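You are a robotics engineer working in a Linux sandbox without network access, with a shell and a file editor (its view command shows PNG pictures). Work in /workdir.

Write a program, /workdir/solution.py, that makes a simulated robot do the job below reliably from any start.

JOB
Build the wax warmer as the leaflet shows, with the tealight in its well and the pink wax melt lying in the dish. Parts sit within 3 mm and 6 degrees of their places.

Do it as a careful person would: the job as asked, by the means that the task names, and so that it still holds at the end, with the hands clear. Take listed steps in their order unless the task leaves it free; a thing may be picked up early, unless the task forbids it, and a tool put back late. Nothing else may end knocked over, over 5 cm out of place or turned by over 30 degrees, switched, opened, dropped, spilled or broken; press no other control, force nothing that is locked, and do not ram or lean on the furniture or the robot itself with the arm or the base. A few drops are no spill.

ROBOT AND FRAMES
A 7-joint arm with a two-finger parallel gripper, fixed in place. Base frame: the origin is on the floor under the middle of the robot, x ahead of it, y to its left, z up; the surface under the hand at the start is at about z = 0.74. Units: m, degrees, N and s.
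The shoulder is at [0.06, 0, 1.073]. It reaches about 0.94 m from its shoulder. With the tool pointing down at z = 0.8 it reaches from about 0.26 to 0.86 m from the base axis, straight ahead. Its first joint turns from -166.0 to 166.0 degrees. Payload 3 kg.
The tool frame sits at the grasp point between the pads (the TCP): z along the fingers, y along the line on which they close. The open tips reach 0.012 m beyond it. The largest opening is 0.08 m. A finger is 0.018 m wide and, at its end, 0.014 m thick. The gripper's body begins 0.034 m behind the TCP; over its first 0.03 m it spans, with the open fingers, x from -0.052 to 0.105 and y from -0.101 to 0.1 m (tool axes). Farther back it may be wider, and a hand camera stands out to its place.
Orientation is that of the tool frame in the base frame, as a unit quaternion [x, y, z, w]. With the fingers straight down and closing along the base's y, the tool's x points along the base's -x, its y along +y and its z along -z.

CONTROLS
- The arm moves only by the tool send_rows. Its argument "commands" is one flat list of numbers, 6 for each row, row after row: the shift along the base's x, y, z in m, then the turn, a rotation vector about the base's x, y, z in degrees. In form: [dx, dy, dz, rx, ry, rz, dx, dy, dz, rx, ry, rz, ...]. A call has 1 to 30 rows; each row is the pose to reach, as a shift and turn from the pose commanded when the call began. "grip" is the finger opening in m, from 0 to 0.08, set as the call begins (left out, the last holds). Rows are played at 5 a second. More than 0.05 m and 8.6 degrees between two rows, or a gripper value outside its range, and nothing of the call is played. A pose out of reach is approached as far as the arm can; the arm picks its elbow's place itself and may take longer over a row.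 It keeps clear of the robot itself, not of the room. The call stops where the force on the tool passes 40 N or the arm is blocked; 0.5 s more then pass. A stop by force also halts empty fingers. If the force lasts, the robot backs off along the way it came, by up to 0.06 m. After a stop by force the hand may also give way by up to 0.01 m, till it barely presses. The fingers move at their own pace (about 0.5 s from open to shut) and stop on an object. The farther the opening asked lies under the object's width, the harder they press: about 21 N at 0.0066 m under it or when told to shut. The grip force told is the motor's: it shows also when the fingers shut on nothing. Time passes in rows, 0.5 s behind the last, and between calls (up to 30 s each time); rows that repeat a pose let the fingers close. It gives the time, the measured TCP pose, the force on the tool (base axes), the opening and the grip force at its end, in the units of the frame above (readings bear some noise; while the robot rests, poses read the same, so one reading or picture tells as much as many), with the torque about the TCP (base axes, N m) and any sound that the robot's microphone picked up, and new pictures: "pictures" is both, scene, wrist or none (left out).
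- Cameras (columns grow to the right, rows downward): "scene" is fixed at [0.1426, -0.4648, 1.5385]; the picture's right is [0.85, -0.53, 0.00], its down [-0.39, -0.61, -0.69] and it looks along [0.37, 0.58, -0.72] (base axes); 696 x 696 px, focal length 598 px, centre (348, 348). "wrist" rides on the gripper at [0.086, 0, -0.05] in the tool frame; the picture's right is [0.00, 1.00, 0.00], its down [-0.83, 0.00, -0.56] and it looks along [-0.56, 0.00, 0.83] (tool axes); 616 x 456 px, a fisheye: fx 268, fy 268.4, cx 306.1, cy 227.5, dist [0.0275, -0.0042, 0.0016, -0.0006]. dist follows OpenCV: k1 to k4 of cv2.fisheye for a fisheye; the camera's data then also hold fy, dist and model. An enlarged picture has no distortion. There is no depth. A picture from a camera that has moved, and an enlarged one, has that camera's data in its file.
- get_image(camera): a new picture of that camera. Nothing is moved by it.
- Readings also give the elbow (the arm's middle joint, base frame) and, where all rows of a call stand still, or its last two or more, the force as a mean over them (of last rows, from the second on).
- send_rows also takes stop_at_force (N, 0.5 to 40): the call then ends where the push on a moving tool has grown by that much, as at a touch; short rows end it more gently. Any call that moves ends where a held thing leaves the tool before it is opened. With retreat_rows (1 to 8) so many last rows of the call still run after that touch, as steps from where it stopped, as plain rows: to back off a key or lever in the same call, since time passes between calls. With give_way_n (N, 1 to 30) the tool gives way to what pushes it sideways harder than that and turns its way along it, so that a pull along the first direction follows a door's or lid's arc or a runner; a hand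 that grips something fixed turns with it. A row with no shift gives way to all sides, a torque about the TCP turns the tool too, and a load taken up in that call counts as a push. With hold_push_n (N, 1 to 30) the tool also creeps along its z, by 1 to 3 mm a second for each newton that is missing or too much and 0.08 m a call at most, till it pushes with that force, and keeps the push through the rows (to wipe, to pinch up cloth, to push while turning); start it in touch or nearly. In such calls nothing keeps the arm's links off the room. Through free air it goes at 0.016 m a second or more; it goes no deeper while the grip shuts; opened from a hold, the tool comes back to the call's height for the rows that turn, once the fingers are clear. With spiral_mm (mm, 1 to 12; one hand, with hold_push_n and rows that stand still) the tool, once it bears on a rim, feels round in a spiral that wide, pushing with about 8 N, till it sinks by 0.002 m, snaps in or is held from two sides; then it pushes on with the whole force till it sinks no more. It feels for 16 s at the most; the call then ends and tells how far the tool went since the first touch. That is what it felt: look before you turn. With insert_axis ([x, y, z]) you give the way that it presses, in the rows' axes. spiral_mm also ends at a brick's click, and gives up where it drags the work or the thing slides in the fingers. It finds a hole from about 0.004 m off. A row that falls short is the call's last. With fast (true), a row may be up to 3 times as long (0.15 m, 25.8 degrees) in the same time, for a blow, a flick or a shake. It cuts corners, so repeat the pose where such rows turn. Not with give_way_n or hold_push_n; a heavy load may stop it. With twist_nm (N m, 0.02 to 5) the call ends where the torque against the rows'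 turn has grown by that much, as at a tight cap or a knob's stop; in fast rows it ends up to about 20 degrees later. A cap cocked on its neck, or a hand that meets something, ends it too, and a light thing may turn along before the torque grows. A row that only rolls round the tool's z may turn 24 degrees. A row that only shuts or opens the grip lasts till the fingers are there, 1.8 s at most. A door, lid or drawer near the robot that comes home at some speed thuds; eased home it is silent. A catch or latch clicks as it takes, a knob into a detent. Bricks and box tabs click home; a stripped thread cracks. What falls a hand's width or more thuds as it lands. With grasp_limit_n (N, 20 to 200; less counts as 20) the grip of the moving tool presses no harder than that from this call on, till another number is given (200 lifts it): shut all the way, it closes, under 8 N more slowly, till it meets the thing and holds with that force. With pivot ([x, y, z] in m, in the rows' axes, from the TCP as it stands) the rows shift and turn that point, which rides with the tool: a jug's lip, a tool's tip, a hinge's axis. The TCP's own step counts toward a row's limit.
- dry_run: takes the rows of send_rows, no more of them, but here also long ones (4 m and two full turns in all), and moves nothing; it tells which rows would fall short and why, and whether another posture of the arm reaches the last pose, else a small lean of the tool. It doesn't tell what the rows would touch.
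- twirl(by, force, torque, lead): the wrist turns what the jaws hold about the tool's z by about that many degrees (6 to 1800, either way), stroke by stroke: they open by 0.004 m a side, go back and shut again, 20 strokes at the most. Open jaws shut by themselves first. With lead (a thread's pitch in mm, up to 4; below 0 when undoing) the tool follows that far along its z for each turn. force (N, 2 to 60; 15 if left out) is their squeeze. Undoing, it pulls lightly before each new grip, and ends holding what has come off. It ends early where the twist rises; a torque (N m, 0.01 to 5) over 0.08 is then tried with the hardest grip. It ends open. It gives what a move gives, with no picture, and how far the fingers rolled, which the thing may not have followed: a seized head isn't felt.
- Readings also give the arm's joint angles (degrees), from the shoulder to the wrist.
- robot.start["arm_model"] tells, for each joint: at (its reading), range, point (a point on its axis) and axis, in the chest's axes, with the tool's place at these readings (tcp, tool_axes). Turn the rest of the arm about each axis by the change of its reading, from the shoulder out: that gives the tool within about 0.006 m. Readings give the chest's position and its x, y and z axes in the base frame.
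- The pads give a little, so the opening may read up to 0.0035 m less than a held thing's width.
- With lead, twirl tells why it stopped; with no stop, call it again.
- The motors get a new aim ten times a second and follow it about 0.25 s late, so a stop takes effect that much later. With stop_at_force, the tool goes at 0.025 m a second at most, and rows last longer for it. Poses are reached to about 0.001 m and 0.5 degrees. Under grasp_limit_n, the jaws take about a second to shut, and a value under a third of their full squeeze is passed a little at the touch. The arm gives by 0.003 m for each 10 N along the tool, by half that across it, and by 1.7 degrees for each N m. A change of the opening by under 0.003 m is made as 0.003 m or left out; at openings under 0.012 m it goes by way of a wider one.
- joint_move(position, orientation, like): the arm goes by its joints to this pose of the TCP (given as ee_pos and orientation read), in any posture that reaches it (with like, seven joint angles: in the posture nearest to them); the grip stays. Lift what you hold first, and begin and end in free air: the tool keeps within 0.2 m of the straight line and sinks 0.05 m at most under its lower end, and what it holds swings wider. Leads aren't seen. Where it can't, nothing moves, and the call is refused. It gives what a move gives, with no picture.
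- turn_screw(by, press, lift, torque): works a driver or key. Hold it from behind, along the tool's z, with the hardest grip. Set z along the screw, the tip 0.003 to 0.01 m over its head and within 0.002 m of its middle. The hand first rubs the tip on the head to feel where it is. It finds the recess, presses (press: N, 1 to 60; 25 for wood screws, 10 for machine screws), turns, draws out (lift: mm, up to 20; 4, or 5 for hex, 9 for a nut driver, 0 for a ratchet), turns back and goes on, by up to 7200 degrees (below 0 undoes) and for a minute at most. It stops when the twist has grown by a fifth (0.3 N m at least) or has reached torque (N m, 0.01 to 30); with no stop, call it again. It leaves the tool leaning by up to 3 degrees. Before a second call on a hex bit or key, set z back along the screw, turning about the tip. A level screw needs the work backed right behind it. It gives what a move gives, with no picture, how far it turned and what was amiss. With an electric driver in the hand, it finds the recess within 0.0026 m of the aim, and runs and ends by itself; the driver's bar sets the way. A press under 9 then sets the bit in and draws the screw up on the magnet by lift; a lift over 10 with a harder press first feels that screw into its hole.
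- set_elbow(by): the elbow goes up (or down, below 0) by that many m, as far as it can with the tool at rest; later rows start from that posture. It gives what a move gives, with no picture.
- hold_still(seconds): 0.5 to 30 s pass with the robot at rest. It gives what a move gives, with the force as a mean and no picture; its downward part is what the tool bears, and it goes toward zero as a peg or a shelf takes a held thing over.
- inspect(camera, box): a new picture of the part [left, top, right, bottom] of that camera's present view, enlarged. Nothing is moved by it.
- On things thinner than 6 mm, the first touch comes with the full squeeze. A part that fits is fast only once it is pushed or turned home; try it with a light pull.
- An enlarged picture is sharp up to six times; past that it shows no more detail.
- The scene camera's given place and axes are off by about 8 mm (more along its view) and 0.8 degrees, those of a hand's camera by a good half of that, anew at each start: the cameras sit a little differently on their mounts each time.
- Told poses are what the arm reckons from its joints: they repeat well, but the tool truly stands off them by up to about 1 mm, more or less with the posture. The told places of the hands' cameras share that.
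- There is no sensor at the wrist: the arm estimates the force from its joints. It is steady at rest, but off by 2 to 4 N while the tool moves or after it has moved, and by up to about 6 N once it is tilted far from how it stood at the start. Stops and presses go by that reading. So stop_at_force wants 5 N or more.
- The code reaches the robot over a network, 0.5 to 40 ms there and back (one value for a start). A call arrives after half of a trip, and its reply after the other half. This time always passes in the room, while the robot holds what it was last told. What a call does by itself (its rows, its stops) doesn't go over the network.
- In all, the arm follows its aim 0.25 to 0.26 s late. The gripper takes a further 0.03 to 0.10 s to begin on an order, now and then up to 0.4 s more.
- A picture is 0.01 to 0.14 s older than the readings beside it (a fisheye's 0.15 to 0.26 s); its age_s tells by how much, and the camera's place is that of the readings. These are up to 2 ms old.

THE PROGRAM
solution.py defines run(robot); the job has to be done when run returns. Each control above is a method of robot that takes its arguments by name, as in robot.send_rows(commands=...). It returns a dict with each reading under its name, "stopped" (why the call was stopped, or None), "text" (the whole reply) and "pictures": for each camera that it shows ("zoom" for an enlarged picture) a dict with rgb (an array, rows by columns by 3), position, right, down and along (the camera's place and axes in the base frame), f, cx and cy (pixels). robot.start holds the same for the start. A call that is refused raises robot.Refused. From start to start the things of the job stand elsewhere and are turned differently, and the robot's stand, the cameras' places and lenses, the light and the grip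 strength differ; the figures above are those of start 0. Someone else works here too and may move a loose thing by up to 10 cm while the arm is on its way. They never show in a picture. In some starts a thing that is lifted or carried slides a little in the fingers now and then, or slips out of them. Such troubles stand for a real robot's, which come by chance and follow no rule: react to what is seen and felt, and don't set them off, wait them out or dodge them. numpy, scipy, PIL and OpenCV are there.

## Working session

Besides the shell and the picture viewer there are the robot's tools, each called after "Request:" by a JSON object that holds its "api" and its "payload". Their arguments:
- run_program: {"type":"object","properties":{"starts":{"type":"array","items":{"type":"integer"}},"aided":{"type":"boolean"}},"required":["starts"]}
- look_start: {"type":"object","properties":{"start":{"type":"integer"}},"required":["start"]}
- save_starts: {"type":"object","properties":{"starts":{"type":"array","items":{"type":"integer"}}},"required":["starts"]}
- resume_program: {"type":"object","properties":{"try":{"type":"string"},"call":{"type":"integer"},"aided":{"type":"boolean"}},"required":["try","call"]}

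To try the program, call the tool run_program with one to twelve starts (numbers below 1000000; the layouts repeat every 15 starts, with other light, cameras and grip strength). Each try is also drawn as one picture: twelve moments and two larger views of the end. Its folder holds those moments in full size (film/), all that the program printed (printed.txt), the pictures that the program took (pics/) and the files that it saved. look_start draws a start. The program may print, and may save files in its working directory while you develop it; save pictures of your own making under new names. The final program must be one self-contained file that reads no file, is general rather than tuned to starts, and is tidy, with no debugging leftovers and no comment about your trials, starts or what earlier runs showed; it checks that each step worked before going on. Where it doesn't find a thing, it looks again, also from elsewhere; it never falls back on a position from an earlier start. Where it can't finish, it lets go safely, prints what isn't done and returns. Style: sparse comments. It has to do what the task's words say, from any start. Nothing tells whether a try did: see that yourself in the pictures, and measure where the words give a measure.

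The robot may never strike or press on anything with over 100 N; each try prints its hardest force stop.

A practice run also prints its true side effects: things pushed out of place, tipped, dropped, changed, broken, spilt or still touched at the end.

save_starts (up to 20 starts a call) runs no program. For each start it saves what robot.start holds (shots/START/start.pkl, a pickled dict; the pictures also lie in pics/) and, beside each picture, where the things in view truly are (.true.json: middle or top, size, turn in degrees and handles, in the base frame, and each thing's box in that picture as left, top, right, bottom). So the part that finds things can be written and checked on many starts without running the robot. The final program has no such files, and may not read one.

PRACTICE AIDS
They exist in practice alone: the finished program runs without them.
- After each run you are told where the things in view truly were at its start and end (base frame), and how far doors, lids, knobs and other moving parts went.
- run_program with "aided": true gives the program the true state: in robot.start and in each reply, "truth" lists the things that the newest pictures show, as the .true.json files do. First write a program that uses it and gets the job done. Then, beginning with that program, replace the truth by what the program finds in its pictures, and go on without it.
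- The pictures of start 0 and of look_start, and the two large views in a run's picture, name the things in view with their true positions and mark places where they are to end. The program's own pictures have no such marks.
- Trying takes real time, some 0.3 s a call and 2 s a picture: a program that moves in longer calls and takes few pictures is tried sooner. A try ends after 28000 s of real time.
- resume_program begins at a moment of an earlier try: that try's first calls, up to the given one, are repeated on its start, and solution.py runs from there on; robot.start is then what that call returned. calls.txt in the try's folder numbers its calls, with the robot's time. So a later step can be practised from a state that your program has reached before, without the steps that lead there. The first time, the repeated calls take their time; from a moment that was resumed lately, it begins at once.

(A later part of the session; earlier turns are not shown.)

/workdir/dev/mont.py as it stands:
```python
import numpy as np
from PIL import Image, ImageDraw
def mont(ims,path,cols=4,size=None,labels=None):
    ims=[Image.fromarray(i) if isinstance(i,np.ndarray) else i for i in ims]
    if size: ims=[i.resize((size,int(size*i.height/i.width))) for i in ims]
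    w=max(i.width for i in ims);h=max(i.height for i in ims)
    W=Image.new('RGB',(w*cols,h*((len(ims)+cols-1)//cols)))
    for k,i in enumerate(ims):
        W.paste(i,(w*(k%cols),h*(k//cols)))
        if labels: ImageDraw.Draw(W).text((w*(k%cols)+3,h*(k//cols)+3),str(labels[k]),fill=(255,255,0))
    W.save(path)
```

```bash
cd /workdir; cat src/b_view.py
```

```text
class View:
    """One picture with its camera; colours are taken relative to those of the table."""

    def __init__(self, picture, mount=np.eye(4), table_colour=None):
        u, _, vt = np.linalg.svd(np.array([picture['right'], picture['down'], picture['along']], float).T)
        self.told = pose(picture['position'], u @ vt)
        self.T = self.told @ mount
        self.focal = np.array([picture['f'], picture.get('fy', picture['f'])], float)
        self.centre = np.array([picture['cx'], picture['cy']], float) - 0.5
        self.dist = picture.get('dist')
        rgb = cv2.GaussianBlur(np.asarray(picture['rgb'], np.float32), (0, 0), 0.9) + 8
        self.size = np.array(rgb.shape[1::-1])
        self.free = np.ones(rgb.shape[:2], np.uint8)
        if self.dist is not None:
            self._hide_lens_border(rgb)
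        log = np.log(rgb)
        light, red, blue = log.mean(2), log[..., 0] - log[..., 1], log[..., 2] - log[..., 1]
        plain = (light > 4.2) & (abs(red - 0.04) < 0.12) & (abs(blue + 0.08) < 0.13)
        if plain.sum() < 100:
            plain = light > 0
        if table_colour is None:
            table_colour = np.median(red[plain]), np.median(blue[plain])
        self.table_colour = table_colour
        level = np.percentile(light[plain], 60)
        self.light, self.red, self.blue = light - level, red - table_colour[0], blue - table_colour[1]
        self.rgb = (rgb / np.exp(level + np.array([table_colour[0], 0, table_colour[1]]))).astype(np.float32)
        self.maps = {}

    def _hide_lens_border(self, rgb):
        rows, cols = np.indices(rgb.shape[:2])
        radius = np.hypot(cols - self.centre[0], rows - self.centre[1])
        lit = rgb.max(2) > 40
        if lit.any():
            self.free[radius > np.percentile(radius[lit], 99.8) - 5] = 0

    @property
    def eye(self):
        return place_of(self.T)

    def map(self, name):
        if name not in self.maps:
            self.maps[name] = np.asarray(MAPS[name](self), np.float32)
        return self.maps[name]

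    def project(self, points, T=None):
        T = self.T if T is None else T
        d = (np.asarray(points) - T[:3, 3]) @ T[:3, :3]
        if self.dist is None:
            return d[..., :2] / np.maximum(d[..., 2:], 1e-3) * self.focal + self.centre
        r = np.hypot(d[..., 0], d[..., 1]) + 1e-12
        t = np.arctan2(r, d[..., 2])
        bent = t * np.polyval([*self.dist[::-1], 1.0], np.minimum(t * t, 2.5))
        return d[..., :2] * (bent / r)[..., None] * self.focal + self.centre

    def ray(self, pixel):
        m = (np.asarray(pixel, float) - self.centre) / self.focal
        if self.dist is None:
            return self.T[:3, :3] @ unit(np.r_[m, 1.0])
        t = bent = norm(m)
        for _ in range(6):
            t = bent / np.polyval([*self.dist[::-1], 1.0], t * t)
        return self.T[:3, :3] @ np.r_[unit(m) * np.sin(t), np.cos(t)]

    def pixel_size(self, point):
        return float(norm(point - self.eye) / self.focal[0])

    def read(self, image, pixels, nearest=False):
        grid = np.clip(pixels, -1e4, 1e4).astype(np.float32)
        flat = grid if grid.ndim == 3 else grid.reshape(1, -1, 2)
        out = cv2.remap(image, flat[..., 0], flat[..., 1], cv2.INTER_NEAREST if nearest else cv2.INTER_LINEAR)
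        return out.reshape(grid.shape[:-1] + image.shape[2:])

    def sample(self, name, points):
        """A map's values at these places, and which of the places are in plain sight."""
        pixels = self.project(points)
        return self.read(self.map(name), pixels), self.read(self.free, pixels, True) > 0

    def without(self, bodies, margin=0.001):
        """The same view with what these convex bodies cover left out."""
        other = copy.copy(self)
        other.free = self.free.copy()
        for body in bodies:
            body = body[unit(body - self.eye) @ self.T[:3, 2] > 0.1]
            if len(body) > 2:
                hull = cv2.convexHull(np.clip(self.project(body), -8000, 8000).round().astype(np.int32))
                cv2.fillConvexPoly(other.free, hull, 0)
                width = int(2 * margin / self.pixel_size(body.mean(0))) + 1
                cv2.polylines(other.free, [hull], True, 0, min(width, 200))
        return other

    def without_hand(self, tool, opening, margin):
        palm = [box((0.0, 0.032), (y, y + 0.02), (-0.05, -0.036)) for y in np.arange(-0.104, 0.1, 0.02)]
        return self.without([apply(tool, b) for b in finger_blocks(opening, 0.01) + palm], margin)


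MAPS = {
    'light': lambda v: v.light,
    'yellowness': lambda v: -v.blue,
    'colour': lambda v: v.rgb,
    'shade': lambda v: np.log(v.rgb) * 0.6,
    'bright': lambda v: v.rgb.mean(2),
    'dim': lambda v: -v.rgb.mean(2),
    'low red': lambda v: -v.rgb[..., 0],
    'teal edge': lambda v: v.rgb[..., 1:].mean(2) - v.rgb[..., 0],
    'pink edge': lambda v: v.rgb[..., 0] - v.rgb[..., 1],
    'gold edge': lambda v: v.rgb[..., 0] - v.rgb[..., 2],
    'teal': lambda v: ramp(-v.red, 0.2, 0.4),
    'pink': lambda v: ramp(v.red, 0.15, 0.3) * ramp(v.blue, 0.03, 0.11),
    'wood': lambda v: ramp(-v.blue, 0.12, 0.26) * ramp(v.red, 0.03, 0.12) * ramp(-v.blue - v.red, -0.03, 0.05),
    'brass': lambda v: ramp(-v.blue, 0.36, 0.55) * ramp(-v.blue - v.red, 0.15, 0.3),
    'plain': lambda v: 1 - ramp(np.hypot(v.red, v.blue), 0.1, 0.2),
    'black': lambda v: ramp(-v.light, 0.65, 0.9) * (1 - ramp(np.hypot(v.red, v.blue), 0.2, 0.35)),
}


# An edge is (points, tangents, outward directions, map): the map is high on the inner side.

def rim(radius, z, name, n=60, centre=(0, 0, 0), inward=False, keep=None):
    out = circle(1.0, 0, n)
    points = out * radius + UP * z + centre
    edge = points, np.cross(UP, out), -out if inward else out
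    chosen = np.ones(n, bool) if keep is None else keep(points, edge[2])
    return tuple(part[chosen] for part in edge) + (name,)


def wall_hidden(eye):
    return lambda points, out: np.sum((eye - points) * out, 1) < 0


def wall_seen(eye):
    return lambda points, out: np.sum((eye - points) * out, 1) > 0


def outline(body, eye, name, spacing=0.002):
    """The contour of a convex body as seen from the eye."""
    ahead = unit(body.mean(0) - eye)
    side = unit(np.cross(ahead, np.eye(3)[np.argmin(abs(ahead))]))
    rays = body - eye
    flat = rays @ np.c_[side, np.cross(ahead, side)] / np.maximum(rays @ ahead, 1e-3)[:, None]
    corners = body[cv2.convexHull((flat * 1000).astype(np.float32), returnPoints=False).ravel()]
    steps = np.roll(corners, -1, 0) - corners
    ends = np.cumsum(norm(steps, axis=1))
    along = np.arange(spacing / 2, ends[-1], spacing)
    i = np.searchsorted(ends, along)
    tangents = unit(steps[i])
    points = corners[i] + steps[i] - tangents * (ends[i] - along)[:, None]
    out = unit(np.cross(tangents, points - eye))
    return points, tangents, out * np.sign(np.sum(out * (points - body.mean(0)), 1))[:, None], name


def foot_edges(eye, well=True, holes=(0, 1, 2)):
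    edges = [rim(FOOT_R, FOOT_H, 'dim', 120, keep=wall_hidden(eye))]
    edges += [rim(HOLE_R, 0, 'dim', 24, hole_places(FOOT_H)[i]) for i in holes]
    return edges + [rim(WELL_R, FOOT_H, 'colour', 48)] * well


def ring_edges(eye, holes=True, bore=True):
    edges = [outline(solid(PROFILES['ring'], 120), eye, 'low red', 0.003)]
    if bore:
        edges += [rim(RING_BORE, RING_H, 'low red', inward=True, keep=wall_hidden(eye)),
                  rim(RING_BORE, 0, 'low red', inward=True, keep=wall_seen(eye))]
    return edges + [rim(RING_HOLE_R, 0, 'shade', 20, c) for c in hole_places(RING_H)] * holes


def post_edges(eye, buried=0.0):
    profile = [(POST_R, buried)] + PROFILES['post'][1:]
    return [outline(solid(profile), eye, 'yellowness' if buried else 'gold edge', 0.001)]


def tealight_edges(eye):
    return [rim(WAX_R, TEALIGHT_H, 'bright', 72)]


def dish_edges(eye):
    return [outline(solid(PROFILES['dish'], 96), eye, 'teal edge')]


def melt_edges(eye):
    return [outline(solid([(MELT_R - 0.0005, 0), (MELT_R - 0.0005, MELT_H)]), eye, 'pink edge', 0.001)]


def holder_edges(eye):
    x, y, z = HOLDER_SIZE
    return [outline(box((-x / 2, x / 2), (-y / 2, y / 2), (0, z)), eye, 'gold edge', 0.003)]


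def trace(view, edges, T, reach):
    """Looks across each edge for its image: model points, pixels, pixel normals, and whether found."""
    span = max(2.5, reach / view.pixel_size(place_of(T)))
    offsets = np.arange(-span - 1.5, span + 1.6, 0.5)
    out = [(np.zeros((0, 3)), np.zeros((0, 2)), np.zeros((0, 2)), np.zeros(0, bool))]
    for local, tangents, outward, name in edges:
        pixels = view.project(apply(T, local))
        clear = np.all((pixels > 3) & (pixels < view.size - 4), axis=1)
        if clear.any():
            clear &= view.read(view.free, pixels, True) > 0
        if not clear.any():
            continue
        local, pixels = local[clear], pixels[clear]
        along = unit(view.project(apply(T, local + 1e-4 * tangents[clear])) - pixels)
        across = np.c_[along[:, 1], -along[:, 0]]
        away = view.project(apply(T, local + 1e-4 * outward[clear])) - pixels
        across *= np.where(np.sum(across * away, 1) < 0, -1, 1)[:, None]
        grid = pixels[:, None] + offsets[None, :, None] * across[:, None]
        profile = sum(view.read(view.map(name), grid + k * along[:, None]) for k in (-1.2, 0, 1.2)) / 3
        slope = profile[:, :-2] - profile[:, 2:]
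        if slope.ndim == 3:
            slope = norm(slope, axis=2) / np.sqrt(3)
        usable = (view.read(view.free, grid, True) > 0) & np.all((grid > 1) & (grid < view.size - 2), axis=2)
        before, here, after = slope[:, :-2], slope[:, 1:-1], slope[:, 2:]
        peaks = (here >= before) & (here >= after) & usable[:, :-4] & usable[:, 4:]
        merit = np.where(peaks, here, 0) * (1 - 0.5 * (offsets[2:-2] / offsets[-1]) ** 2)
        pick = np.arange(len(local)), merit.argmax(1)
        bend = np.minimum(before[pick] - 2 * here[pick] + after[pick], -1e-9)
        offset = offsets[2:-2][pick[1]] + 0.25 * np.clip((before[pick] - after[pick]) / bend, -1, 1)
        out.append((local, pixels + offset[:, None] * across, across, peaks[pick] & (here[pick] > 0.009)))
    return tuple(np.concatenate(part) for part in zip(*out))


class Fit:
    """Fits a model's edges to a view. spread: how far the pose may stray along and about the frame's axes."""

    def __init__(self, view, model, guess, spread, reach=0.004, frame=None, tolerance=0.0005):
        frame = guess if frame is None else frame
        inner = inv(frame) @ guess
        spread = np.asarray(spread, float)
        steps = np.diag([1e-5] * 3 + [1e-2] * 3)
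        pixel = view.pixel_size(place_of(guess))
        tolerance = max(tolerance, pixel)
        x = np.zeros(6)
        self.view, self.T, self.quality, self.count = view, guess, 0.0, 0
        for width in np.geomspace(max(reach, 2 * tolerance), 2 * tolerance, 6):
            local, pixels, normals, found = trace(view, model(apply(inv(self.T), view.eye)), self.T, width)
            if found.sum() < 12:
                return
            self.points, self.pixels, self.normals = local[found], pixels[found], normals[found]
            noise = 0.0002 * np.sqrt(found.sum() / 25)
            for _ in range(4):
                error = self.misfit(frame @ nudge(x) @ inner) * pixel
                slopes = np.array([(self.misfit(frame @ nudge(x + s) @ inner) * pixel - error) / s.sum()
                                   for s in steps]).T * spread
                weights = 1 / (1 + (error / (width / 3.5)) ** 2) / noise ** 2
                x = x - spread * np.linalg.solve(slopes.T @ (slopes * weights[:, None]) + np.eye(6),
                                                 slopes.T @ (weights * error) + x / spread)
            self.T = frame @ nudge(x) @ inner
        self.inliers = abs(self.misfit(self.T)) * pixel < tolerance
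        self.count = int(self.inliers.sum())
        self.quality = self.count / len(found)

    def misfit(self, T, camera=None):
        return np.sum((self.view.project(apply(T, self.points), camera) - self.pixels) * self.normals, 1)

    def good(self, quality=0.55, count=25):
        return self.quality >= quality and self.count >= count
```

```bash
cd /workdir; cat src/c_search.py
```

```text
class Plan:
    """A view laid out on a level plane, in which shapes are looked for."""

    def __init__(self, view, z, centre, half, cell=0.002):
        self.view, self.cell = view, cell
        steps = np.arange(-half, half + cell / 2, cell)
        self.points = np.stack(np.broadcast_arrays(centre[0] + steps[None], centre[1] + steps[:, None], z), -1)
        self.pixels = view.project(self.points)
        rays = self.points - view.eye
        distance = norm(rays, axis=2)
        sharp = distance ** 2 / np.maximum(-rays[..., 2], 1e-3) / view.focal[0] < 0.007
        self.free = ((view.read(view.free, self.pixels, True) > 0) & sharp).astype(np.float32)

    def layer(self, name):
        return self.view.read(self.view.map(name), self.pixels)

    def shape(self, size, inside):
        n = int(np.ceil(size / self.cell))
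        y, x = np.mgrid[-n:n + 1, -n:n + 1] * self.cell
        kernel = inside(x, y).astype(np.float32)
        return kernel / kernel.sum()

    def band(self, inner, outer, towards=None):
        def inside(x, y):
            sector = True if towards is None else abs(wrap(np.degrees(np.arctan2(y, x)) - towards)) <= 45
            return (np.hypot(x, y) >= inner) & (np.hypot(x, y) <= outer) & sector
        return self.shape(outer, inside)

    def bar(self, yaw, length, width, margin=0.0):
        """A rectangle, or with a margin a frame of that width around it."""
        def inside(x, y):
            c, s, _ = heading(yaw)
            beyond = np.maximum(abs(x * c + y * s) - length / 2, abs(y * c - x * s) - width / 2)
            return (beyond > 0) & (beyond <= margin) if margin else beyond <= 0
        return self.shape(np.hypot(length, width) / 2 + 1.5 * margin, inside)

    def mean(self, layer, kernel, needed=0.55):
        seen = cv2.filter2D(self.free, -1, kernel, borderType=cv2.BORDER_CONSTANT)
        total = cv2.filter2D(layer * self.free, -1, kernel, borderType=cv2.BORDER_CONSTANT)
        return np.where(seen > needed, total / np.maximum(seen, needed), np.nan)

    def stands_out(self, name, inner, outer):
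        layer = self.layer(name)
        return self.mean(layer, inner) - self.mean(layer, outer, 0.3)

    def peaks(self, score, floor, count=3, apart=0.04):
        score = np.nan_to_num(score, nan=-1.0)
        for _ in range(count):
            at = np.unravel_index(score.argmax(), score.shape)
            if score[at] < floor:
                return
            near = norm(self.points - self.points[at], axis=2) < apart
            middle = self.points[near & (score > 0.95 * score[at])].mean(0)
            yield float(score[at]), middle, at
            score = np.where(near, -1.0, score)


def melt_score(plan):
    return plan.stands_out('pink', plan.band(0, 0.013), plan.band(0.028, 0.038))


def dish_score(plan):
    return plan.stands_out('teal', plan.band(0, 0.036), plan.band(0.056, 0.068))


def ring_score(plan):
    black = plan.layer('black')
    return (plan.mean(black, plan.band(0.035, 0.054)) - plan.mean(black, plan.band(0, 0.024), 0.2)
            - plan.mean(black, plan.band(0.064, 0.076), 0.3))


def tealight_score(plan):
    waxy = plan.layer('light') + 2 * np.clip(plan.layer('yellowness'), -0.03, 0.1)
    inside = plan.band(0, 0.016)
    top = plan.mean(waxy, inside, 0.8)
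    sides = np.sort([np.nan_to_num(top - plan.mean(waxy, plan.band(0.02, 0.026, a), 0.4))
                     for a in range(0, 360, 60)], axis=0)
    even = 1 - ramp(np.sqrt(np.maximum(plan.mean(waxy ** 2, inside, 0.8) - top ** 2, 0)), 0.06, 0.16)
    tint = plan.stands_out('yellowness', inside, plan.band(0.021, 0.03))
    lighter = plan.stands_out('light', inside, plan.band(0.07, 0.085))
    return (np.tanh(sides[:3].mean(0) / 0.2) * even * ramp(tint, 0.005, 0.035) * ramp(lighter, -0.1, 0.03)
            * plan.mean(plan.layer('plain'), inside)
            * (1 - ramp(plan.mean(plan.layer('black'), plan.band(0.03, 0.05), 0.2), 0.3, 0.55)))


def foot_score(plan):
    light = plan.layer('light')
    top = plan.band(0.024, 0.058)
    level = plan.mean(light, top)
    sides = np.sort([np.nan_to_num(plan.mean(light, plan.band(0.074, 0.088, a), 0.3) - level, nan=0.1)
                     for a in range(0, 360, 60)], axis=0)
    return (np.tanh(sides[1:4].mean(0) / 0.2) * (1 - ramp(sides[3], 0.55, 0.8))
            * ramp(plan.mean(plan.layer('plain'), top), 0.4, 0.8)
            * (1 - ramp(plan.mean(plan.layer('black'), plan.band(0, 0.075)), 0.15, 0.3))
            * ramp(plan.mean(plan.layer('plain'), plan.band(0.074, 0.088), 0.3), 0.3, 0.7))


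# Score, height of the plane above the part's underside, least score.
SEARCHES = {
    'melt': (melt_score, MELT_H / 2, 0.45),
    'dish': (dish_score, 0.018, 0.45),
    'ring': (ring_score, RING_H / 2, 0.45),
    'tealight': (tealight_score, TEALIGHT_H, 0.3),
    'foot': (foot_score, FOOT_H * 0.7, 0.35),
}


def search(view, name, centre, radius, z=TABLE):
    """Places where a part may stand, the likeliest first, as (score, pose)."""
    if name == 'holder':
        return search_holder(view, centre, radius)
    scorer, height, floor = SEARCHES[name]
    plan = Plan(view, z + height, centre, radius + 0.09, 0.002 if radius < 0.3 or name == 'tealight' else 0.003)
    score = np.where(norm(plan.points[..., :2] - centre[:2], axis=2) <= radius, scorer(plan), np.nan)
    return [(s, upright([p[0], p[1], z])) for s, p, _ in plan.peaks(score, floor)]


def search_holder(view, centre, radius):
    length, width, height = HOLDER_SIZE
    plan = Plan(view, TABLE + 0.6 * height, centre, radius + 0.09, 0.003 if radius < 0.3 else 0.004)
    yaws = np.arange(0, 180, 7.5)
    scores = np.nan_to_num([plan.stands_out('wood', plan.bar(a, length, width), plan.bar(
        a, length + 0.016, width + 0.016, 0.014)) for a in yaws], nan=-1.0)
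    return [(s, upright([p[0], p[1], TABLE], yaws[scores[:, at[0], at[1]].argmax()]))
            for s, p, at in plan.peaks(scores.max(0), 0.55, apart=0.1)]


def standing_posts(plan, height):
    """How much it looks as if a post rose from each place of the plan."""
    rays = plan.points - plan.view.eye
    side, ahead = unit(np.cross(rays, UP)), unit(rays * [1, 1, 0])

    def brass(offset):
        value, seen = plan.view.sample('brass', plan.points + offset)
        return np.where(seen, value, 0.3)
    shaft = np.mean([brass(UP * z + side * s) for z in np.linspace(0, height - 0.012, 5) for s in (-0.003, 0.003)], 0)
    beyond = np.mean([brass(-ahead * 0.01), brass(UP * height + ahead * 0.007)], 0)
    return (0.9 * shaft - 0.45 * beyond).astype(np.float32)


def find_foot_holes(view, foot, posts=False):
    """The foot's pose by its three holes, dark or with posts in them, with how plainly they show."""
    plan = Plan(view, foot[2, 3] + FOOT_H, place_of(foot), 0.085, 0.001)
    dark = -plan.stands_out('light', plan.band(0, 0.005), plan.band(0.008, 0.012))
    dark = np.clip(np.nan_to_num(dark, nan=0.15), 0, 0.9).astype(np.float32)
    if posts:
        dark = np.maximum(dark, standing_posts(plan, POST_H - HOLE_DEPTH))
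    middle, reach, best = len(dark) // 2, 18, (0.0, foot)
    for yaw in np.arange(0, 120, 2.0):
        cells = middle + np.round(heading(yaw + np.arange(3) * 120.0) * HOLE_CIRCLE / plan.cell).astype(int)
        each = [dark[y - reach:y + reach + 1, x - reach:x + reach + 1] for x, y, _ in cells]
        score = (np.min(each, 0) + np.mean(each, 0)) / 2
        row, col = np.unravel_index(score.argmax(), score.shape)
        if score[row, col] > best[0]:
            p = plan.points[middle - reach + row, middle - reach + col]
            best = float(score[row, col]), upright(p - UP * FOOT_H, yaw)
    return best


def find_ring_holes(view, ring, yaws):
    """The ring turned about its axis to where the rims of its holes show best."""
    out = circle(1.0, 0, 24)
    centres = heading(yaws[:, None] + np.arange(3) * 120.0).reshape(len(yaws), 3, 1, 3) * HOLE_CIRCLE + UP * RING_H

    def shade(radius):
        return view.sample('shade', apply(ring, (centres + out * radius).reshape(len(yaws), -1, 3)))
    (inside, seen), (outside, also_seen) = shade(RING_HOLE_R - 0.0009), shade(RING_HOLE_R + 0.0009)
    plain = shade(RING_HOLE_R + 0.0027)[0]
    step = np.minimum(norm(inside - outside, axis=2), 0.25) - np.minimum(norm(outside - plain, axis=2), 0.25)
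    return ring @ turn('z', yaws[np.argmax((step * (seen & also_seen)).sum(1))])


LEAFLET_PINK = leaflet_points([-0.014, 0.052, -0.05, 0.153], [0.127, 0.106, 0.097, 0.066])
LEAFLET_TEAL = leaflet_points([-0.116, -0.152, 0.031, 0.073, 0.133, 0.173, 0.153, 0.153],
                              [0.127, 0.091, 0.109, 0.107, 0.066, 0.066, 0.046, 0.086])


def find_leaflet(view):
    """The leaflet's pose by the pink and teal spots of its print, with a score."""
    soft = {name: cv2.GaussianBlur(view.map(name) * view.free, (0, 0), 1.2) for name in ('pink', 'teal')}

    def score(x):
        T = upright([x[0], x[1], TABLE], x[2])
        if (view.eye - place_of(T)) @ T[:3, 1] > 0.2:
            return 0.0
        return sum(view.read(soft[name], view.project(apply(T, spots))).mean()
                   for name, spots in (('pink', LEAFLET_PINK), ('teal', LEAFLET_TEAL))) / 2
    _, _, stats, blobs = cv2.connectedComponentsWithStats((soft['pink'] > 0.4).astype(np.uint8))
    trials = []
    for blob in blobs[1:][np.argsort(-stats[1:, cv2.CC_STAT_AREA])[:8]]:
        ray = view.ray(blob)
        for spot in LEAFLET_PINK if ray[2] < -0.05 else []:
            at = view.eye + ray * (TABLE + spot[2] - view.eye[2]) / ray[2]
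            for yaw in azimuth(at) - 90 + np.arange(-75, 76, 3.0):
                trials.append(np.r_[(at - apply(turn('z', yaw), spot))[:2], yaw])
    if not trials:
        return 0.0, None
    start = max(trials, key=score)
    simplex = np.vstack([start, start + np.diag([0.004, 0.004, 2.0])])
    best = minimize(lambda x: -score(x), start, method='Nelder-Mead', options={'initial_simplex': simplex})
    return -best.fun, upright([best.x[0], best.x[1], TABLE], best.x[2])


def leaflet_face(leaflet):
    u, s = np.meshgrid(np.linspace(-LEAFLET_W / 2, LEAFLET_W / 2, 9), [0.005, LEAFLET_L / 2, LEAFLET_L])
    face = apply(leaflet, leaflet_points(u, s))
    return [face[:, i:i + 2].reshape(-1, 3) for i in range(8)]


def scan(view, model, guess, frame, ranges, count=3):
    """The poses on a grid of shifts and turns in the frame that best suit the model's edges."""
    grid = np.stack(np.meshgrid(*ranges), -1).reshape(-1, 6)
    moves = np.tile(np.eye(4), (len(grid), 1, 1))
    moves[:, :3, 3], moves[:, :3, :3] = grid[:, :3], Rotation.from_rotvec(grid[:, 3:], degrees=True).as_matrix()
    poses = frame @ moves @ inv(frame) @ guess
    score = np.zeros(len(poses))
    for points, _, out, name in model(apply(inv(guess), view.eye)):
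        if view.map(name).ndim == 2 and len(points):
            every = slice(None, None, 1 + len(points) // 70)
            (inner, seen), (outer, also_seen) = (
                view.sample(name, (points + d * out)[every] @ poses[:, :3, :3].swapaxes(1, 2) + poses[:, None, :3, 3])
                for d in (-0.0015, 0.0015))
            score += (np.tanh((inner - outer) / 0.15) * (seen & also_seen)).sum(1)
    return poses[np.argsort(-score)[:count]]
```

```bash
cd /workdir; cat src/d_arm.py src/e_eyes.py; cat dev/lib.py
```

```text
class Trouble(Exception):
    """A step did not work; it may be tried again."""


class Dropped(Trouble):
    pass


DOWN = pose(R=np.diag([-1.0, 1.0, -1.0]))


def tilted(tilt):
    """The tool pointing down; a positive tilt lowers the camera's side."""
    return turn('y', -tilt) @ DOWN


def tip_depth(tilt):
    return FINGER_TIP * np.cos(np.radians(tilt)) + 0.009 * abs(np.sin(np.radians(tilt)))


def spun(angles):
    return np.array([turn('z', a) for a in angles])


def turn_size(A, B):
    return np.degrees(np.arccos(np.clip((np.sum(A[..., :3, :3] * B[..., :3, :3], (-2, -1)) - 1) / 2, -1, 1)))


class Arm:
    def __init__(self, robot):
        self.robot = robot
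        self.note(robot.start)
        self.aim = self.tool
        self.least_width = None
        model = robot.start['arm_model']
        points, axes = np.array(model['point']), np.array(model['axis'])
        self.shoulder = np.array(robot.start['chest position']) + points[0]
        self.upper, self.fore = norm(points[3] - points[0]), norm(points[4] - points[3])
        self.crook = np.arccos(unit(points[4] - points[3]) @ unit(axes[4]))
        to_tool = np.array(model['tcp']) - points[4]
        self.drop = to_tool @ model['tool_axes'][2]
        self.offset = np.sqrt(to_tool @ to_tool - self.drop ** 2)
        self.roll_range = model['range'][6]

    def note(self, reading):
        self.reading = reading
        self.tool = pose(reading['ee_pos'], Rotation.from_quat(reading['orientation']).as_matrix())
        self.opening = reading['grip_width']

    def posture(self, tools):
        """With the elbow up: how stretched the arm is, and about the angles of its last three joints."""
        z = tools[..., :3, 2]
        knuckle = place_of(tools) - z * self.drop
        outward = unit((knuckle - self.shoulder) * [1, 1, 0])
        forearm = outward
        for _ in range(5):
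            back = -unit(forearm - z * np.sum(forearm * z, -1, keepdims=True))
            span = knuckle + back * self.offset - self.shoulder
            length = norm(span, axis=-1, keepdims=True)
            along = span / length
            below = unit(along * along[..., 2:] - UP)
            cosine = (length ** 2 + self.fore ** 2 - self.upper ** 2) / (2 * length * self.fore)
            angle = np.arccos(np.clip(cosine, -1, 1)) + self.crook
            forearm = along * np.cos(angle) + below * np.sin(angle)
        bend = unit(z - forearm * np.sum(forearm * z, -1, keepdims=True))
        swivel = np.degrees(np.arccos(np.clip(np.sum(bend * (below * np.cos(angle) - along * np.sin(angle)), -1), -1, 1)))
        flex = np.degrees(np.arccos(np.clip(np.sum(forearm * z, -1), -1, 1)))
        x = tools[..., :3, 0]
        roll = np.degrees(np.arctan2(np.sum(np.cross(back, x) * z, -1), np.sum(back * x, -1)))
        middle = np.mean(self.roll_range)
        return length[..., 0] / (self.upper + self.fore), swivel, flex, middle + wrap(roll - middle)

    def strain(self, tools):
        """How awkward these poses are for the arm; infinite where it cannot take them."""
        stretch, swivel, flex, roll = self.posture(tools)
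        spare = np.minimum(roll - self.roll_range[0], self.roll_range[1] - roll)
        cost = (6 * ramp(stretch, 0.955, 0.993) ** 2 + 3 * (1 - ramp(spare, 8, 35)) + abs(roll) / 200
                + 3 * (1 - ramp(flex, 5, 18)) + 3 * ramp(swivel, 50, 130))
        return np.where((stretch < 0.993) & (stretch > 0.4) & (spare > 8) & (swivel < 130), cost, np.inf)

    def line(self, start, goal):
        """Closely spaced poses to the goal, turning the way that the last joint allows."""
        swings = [rotation_between(-UP, T[:3, 2]) for T in (start, goal)]
        yaws = [azimuth(-s.inv().apply(T[:3, 0])) for s, T in zip(swings, (start, goal))]
        stretch, _, _, rolls = self.posture(np.array([start, goal]))
        swept = wrap(azimuth(place_of(goal) - self.shoulder) - azimuth(place_of(start) - self.shoulder))
        expected = swept - (rolls[1] - rolls[0])
        spin = wrap(yaws[1] - yaws[0])
        if abs(spin) > 25:
            spin = expected + wrap(spin - expected)
        a, b = (s.as_rotvec() for s in swings)
        n = int(np.ceil(max(gap(start, goal) / 0.01, (abs(spin) + np.degrees(norm(b - a))) / 4, 1)))
        t = np.arange(1, n + 1)[:, None] / n
        poses = np.tile(np.eye(4), (n, 1, 1))
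        poses[:, :3, 3] = place_of(start) + t * (place_of(goal) - place_of(start))
        poses[:, :3, :3] = (Rotation.from_rotvec(a + t * (b - a))
                            * Rotation.from_euler('z', yaws[0] + t * spin, degrees=True)).as_matrix() @ DOWN[:3, :3]
        return poses

    def send(self, poses, **options):
        """Plays these poses as rows; tells whether the call ran to its end."""
        start, poses = self.aim, np.asarray(poses)
        turns = Rotation.from_matrix(poses[:, :3, :3] @ start[:3, :3].T).as_rotvec(degrees=True)
        rows = np.c_[place_of(poses) - place_of(start), turns]
        self.note(self.robot.send_rows(commands=[round(float(v), 6) for v in rows.ravel()], **options))
        stopped = self.reading['stopped']
        self.aim = poses[-1]
        way = place_of(self.aim) - place_of(start)
        if stopped and "row's line" in stopped and turn_size(start, self.aim) < 1:
            along = unit(way) * ((place_of(self.tool) - place_of(start)) @ unit(way))
            self.aim = pose(place_of(start) + along, start[:3, :3])
        elif stopped or 'hold_push_n' in options or gap(self.tool, self.aim) > 0.004:
            self.aim = self.tool
        if self.least_width is not None and self.opening < self.least_width:
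            self.least_width = None
            raise Dropped('it slipped out of the fingers')
        return not stopped

    def follow(self, path, speed=0.2, **options):
        """Goes along closely spaced poses, starting and ending gently."""
        path = np.concatenate([self.aim[None], path])
        moves = norm(np.diff(place_of(path), axis=0), axis=1) / (speed / 5)
        turns = turn_size(path[1:], path[:-1]) / min(8.0, 50 * speed)
        done = np.r_[0, np.cumsum(np.maximum(np.maximum(moves, turns), 1e-6))]
        n = int(np.ceil(done[-1])) + (2 if done[-1] > 1.5 else 0)
        pace = np.minimum(1, np.minimum(np.arange(1, n + 1), np.arange(n, 0, -1)) / 2.0)
        rows = []
        for mark in np.cumsum(pace) / pace.sum() * done[-1]:
            i = min(np.searchsorted(done, mark), len(done) - 1)
            part = (mark - done[i - 1]) / (done[i] - done[i - 1])
            step = inv(path[i - 1]) @ path[i]
            turned = Rotation.from_matrix(step[:3, :3]).as_rotvec(degrees=True)
            rows.append(path[i - 1] @ nudge(np.r_[place_of(step), turned] * part))
        if 'stop_at_force' not in options:
            rows += rows[-1:] * 2
        while rows:
            swept = np.cumsum(turn_size(np.array(rows), np.array([self.aim] + rows[:-1])))
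            count = min(30, max(1, int(np.searchsorted(swept, 120))))
            if not self.send(rows[:count], **options):
                return False
            rows = rows[count:]
        return True

    def move(self, goal, speed=0.1, **options):
        if not self.follow(self.line(self.aim, goal), speed, **options):
            raise Trouble('the arm was stopped: ' + self.reading['stopped'])

    def feel(self, goal, force=7.0):
        """Goes slowly towards the goal, up to a touch; tells how far short it ended."""
        self.follow(self.line(self.aim, goal), 0.05, stop_at_force=force)
        way = place_of(goal) - place_of(self.aim)
        return float(norm(way))

    def rise(self, height, speed=0.1):
        self.move(shift(z=height) @ self.aim, speed)

    def rest(self, rows=2, **options):
        self.send([self.aim] * rows, **options)

    def open(self, opening):
        self.least_width = None
        self.rest(2, grip=float(np.clip(opening, 0, 0.08)))

    def shut(self):
        self.rest(4, grip=0.0)


def kind(name):
    return name.rstrip('123')


def body_of(name, T, n=24):
    if name == 'holder':
        x, y, z = HOLDER_SIZE
        return apply(T, box((-x / 2, x / 2), (-y / 2, y / 2), (0, z)))
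    return apply(T, solid(PROFILES[kind(name)], n))


HAND = np.vstack([
    box((-0.03, 0.03), (-0.101, 0.101), (-0.05, -0.036), 0.01),
    box((-0.032, 0.032), (-0.104, 0.104), (-0.125, -0.06), 0.03),
    box((-0.052, -0.035), (-0.03, 0.03), (-0.1, -0.045), 0.015),
    apply(shift(0.0935, 0, -0.0605) @ turn('y', -34), box((-0.016, 0.016), (-0.016, 0.016), (-0.014, 0.014), 0.011)),
    np.linspace([0.08, 0, -0.075], [0.045, 0, -0.11], 4),
    solid([(0.05, -0.13), (0.06, -0.17), (0.09, -0.2), (0.09, -0.27)], 12),
])


class World:
    """Where things stand, and how much room they leave the hand."""

    def __init__(self):
        self.poses, self.parents = {}, {}
        self.leaflet = None
        self.held = None

    def put(self, name, T):
        if name in self.poses:
            change = T @ inv(self.poses[name])
            for child in [c for c, parent in self.parents.items() if parent == name]:
                self.poses[child] = change @ self.poses[child]
        self.poses[name] = T

    def attach(self, name, T, parent):
        self.poses[name], self.parents[name] = T, parent

    def forget(self, name):
        self.poses.pop(name, None)
        self.parents.pop(name, None)

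    def columns(self):
        """Upright cylinders that enclose the things: name, x, y, radius, top."""
        for name, T in self.poses.items():
            if name == 'rest':
                yield name, T[0, 3], T[1, 3], 0.07, TABLE + REST_H
            elif name == 'holder':
                for p in apply(T, np.linspace([-0.054, 0, 0], [0.054, 0, 0], 5)):
                    yield name, p[0], p[1], 0.028, TABLE + HOLDER_SIZE[2]
            elif kind(name) == 'post' and lean_of(T) > 8:
                for p in apply(T, np.linspace(0.005, POST_H - 0.005, 8)[:, None] * UP):
                    yield name, p[0], p[1], POST_R + 0.001, p[2] + POST_R
            else:
                body = body_of(name, T)
                middle = body.mean(0)
                yield name, middle[0], middle[1], norm((body - middle)[:, :2], axis=1).max(), body[:, 2].max()

    def room(self, tools, opening, touching=(), load=True):
        """Least distance from the hand to anything; fingers and load may meet the things named in touching."""
        near = finger_blocks(opening, 0.009)
        if self.held and load:
            near.append(body_of(*self.held))
        local = np.vstack([HAND] + near).astype(np.float32)
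        tools = np.asarray(tools, np.float32)
        points = local @ tools[:, :3, :3].swapaxes(1, 2) + tools[:, None, :3, 3]

        def checked(name):
            return points[:, :len(HAND)] if name in touching else points
        room = checked('table')[..., 2].min(1) - TABLE
        low, high = points.min((0, 1)), points.max((0, 1))
        for name, x, y, radius, top in self.columns():
            if max(low[0] - x, x - high[0], low[1] - y, y - high[1]) - radius < 0.05 and low[2] - top < 0.05:
                p = checked(name)
                beside = np.hypot(p[..., 0] - x, p[..., 1] - y) - radius
                room = np.minimum(room, np.maximum(beside, p[..., 2] - top).min(1))
        if self.leaflet is not None:
            p = apply(inv(self.leaflet).astype(np.float32), points)
            c, s, _ = heading(LEAFLET_LEAN)
            outside = np.max([p[..., 2] * c - p[..., 1] * s, abs(p[..., 0]) - LEAFLET_W / 2,
                              p[..., 1] - LEAFLET_DEPTH, p[..., 2] - LEAFLET_L * s], 0)
            room = np.minimum(room, outside.min(1) - 0.004)
        return np.minimum(room, 0.05)


class Eyes:
    """The cameras, with the correction of the hand camera's mount."""

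    def __init__(self, robot, arm):
        self.robot, self.arm = robot, arm
        self.lens = View(robot.start['pictures']['wrist'])
        self.told_mount = inv(arm.tool) @ self.lens.told
        self.mount = np.eye(4)
        self.margin = 0.004
        self.table_colour = None

    def view(self, picture):
        view = View(picture, self.mount, self.table_colour)
        return view.without_hand(self.arm.tool, self.arm.opening, self.margin)

    def wide(self):
        return self.view(self.robot.get_image(camera='wrist')['pictures']['wrist'])

    def scene(self):
        return View(self.robot.get_image(camera='scene')['pictures']['scene'])

    def close_up(self, points, margin=0.008):
        camera = self.arm.tool @ self.told_mount @ self.mount
        pixels = self.lens.project(points, camera)
        border = margin * self.lens.focal[0] / norm(np.mean(points, 0) - place_of(camera))
        middle = (pixels.min(0) + pixels.max(0)) / 2
        half = np.maximum(np.ptp(pixels, axis=0) / 2 + border, 55)
        low, high = np.maximum(middle - half, 0), np.minimum(middle + half, self.lens.size)
        corner = np.maximum(abs(low - self.lens.centre), abs(high - self.lens.centre))
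        if np.any(high - low < 50) or norm(corner) > 0.95 * self.lens.focal[0]:
            return self.wide()
        reply = self.robot.inspect(camera='wrist', box=[int(v) for v in np.r_[low, high]])
        return self.view(reply['pictures']['zoom'])

    def calibrate(self, fits):
        """Finds the mount under which several views of the foot agree; gives the foot's pose."""
        foot = upright(np.r_[fits[-1].T[:2, 3], TABLE], yaw_of(fits[-1].T))
        spread = np.r_[[0.004] * 3, [0.6] * 3, 0.02, 0.02, 0.0005, 5.0, np.tile([0.0004] * 3 + [0.08] * 3, len(fits))]

        def unpack(u):
            x = u * spread
            return nudge(x[:6]), foot @ upright(x[6:9], x[9]), x[10:].reshape(-1, 6)

        def errors(u):
            mount, T, slack = unpack(u)
            out = [u]
            for fit, s in zip(fits, slack):
                same = T @ turn('z', 120 * round(wrap(yaw_of(fit.T) - yaw_of(T)) / 120))
                error = fit.misfit(same @ nudge(s), fit.view.told @ mount)[fit.inliers]
                out.append(error / (0.4 * np.sqrt(len(error) / 30)))
            return np.concatenate(out)
        result = least_squares(errors, np.zeros(len(spread)))
        self.mount, foot, slack = unpack(result.x)
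        self.margin = 0.0012
        return foot, float(abs(slack[:, :3]).max())

import glob,sys,pickle,json,time,os
sys.path.insert(0,'/workdir/dev')
from mont import mont
for f in sorted(glob.glob('/workdir/src/*.py')): exec(compile(open(f).read(),f,'exec'))
np.set_printoptions(precision=4,suppress=True,linewidth=170)
def img(v): return np.clip(v.rgb*170,0,255).astype(np.uint8)
def overlay(v,model,T,fit=None):
    im=img(v); im[v.free==0]=(im[v.free==0]*.6+[0,0,70]).astype(np.uint8)
    for P,_,_,_ in model(apply(inv(T),v.eye)):
        for q in np.clip(v.project(apply(T,P)),-999,2000): cv2.circle(im,tuple(int(a*16) for a in q),14,(255,0,0),-1,cv2.LINE_AA,4)
    if fit is not None and fit.count:
        for q in fit.pixels[~fit.inliers]: cv2.circle(im,tuple(int(a*16) for a in q),18,(0,255,0),-1,cv2.LINE_AA,4)
    return im
NAMES={'warmer foot':'foot','tealight':'tealight','dish ring':'ring','wax dish':'dish','wax melt':'melt','post holder':'holder','brass post':'post'}
def layout(s):
    T={}
    for c in('scene','wrist'):
        for t in json.load(open(f'/workdir/shots/{s%15}/pics/000_{c}.true.json'))['things']:
            if t['name'] in NAMES and (c=='scene' or t['name']!='brass post'): T.setdefault(NAMES[t['name']],[]).append(t)
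    T['holder']=[T['post'][1]]
    return T
```

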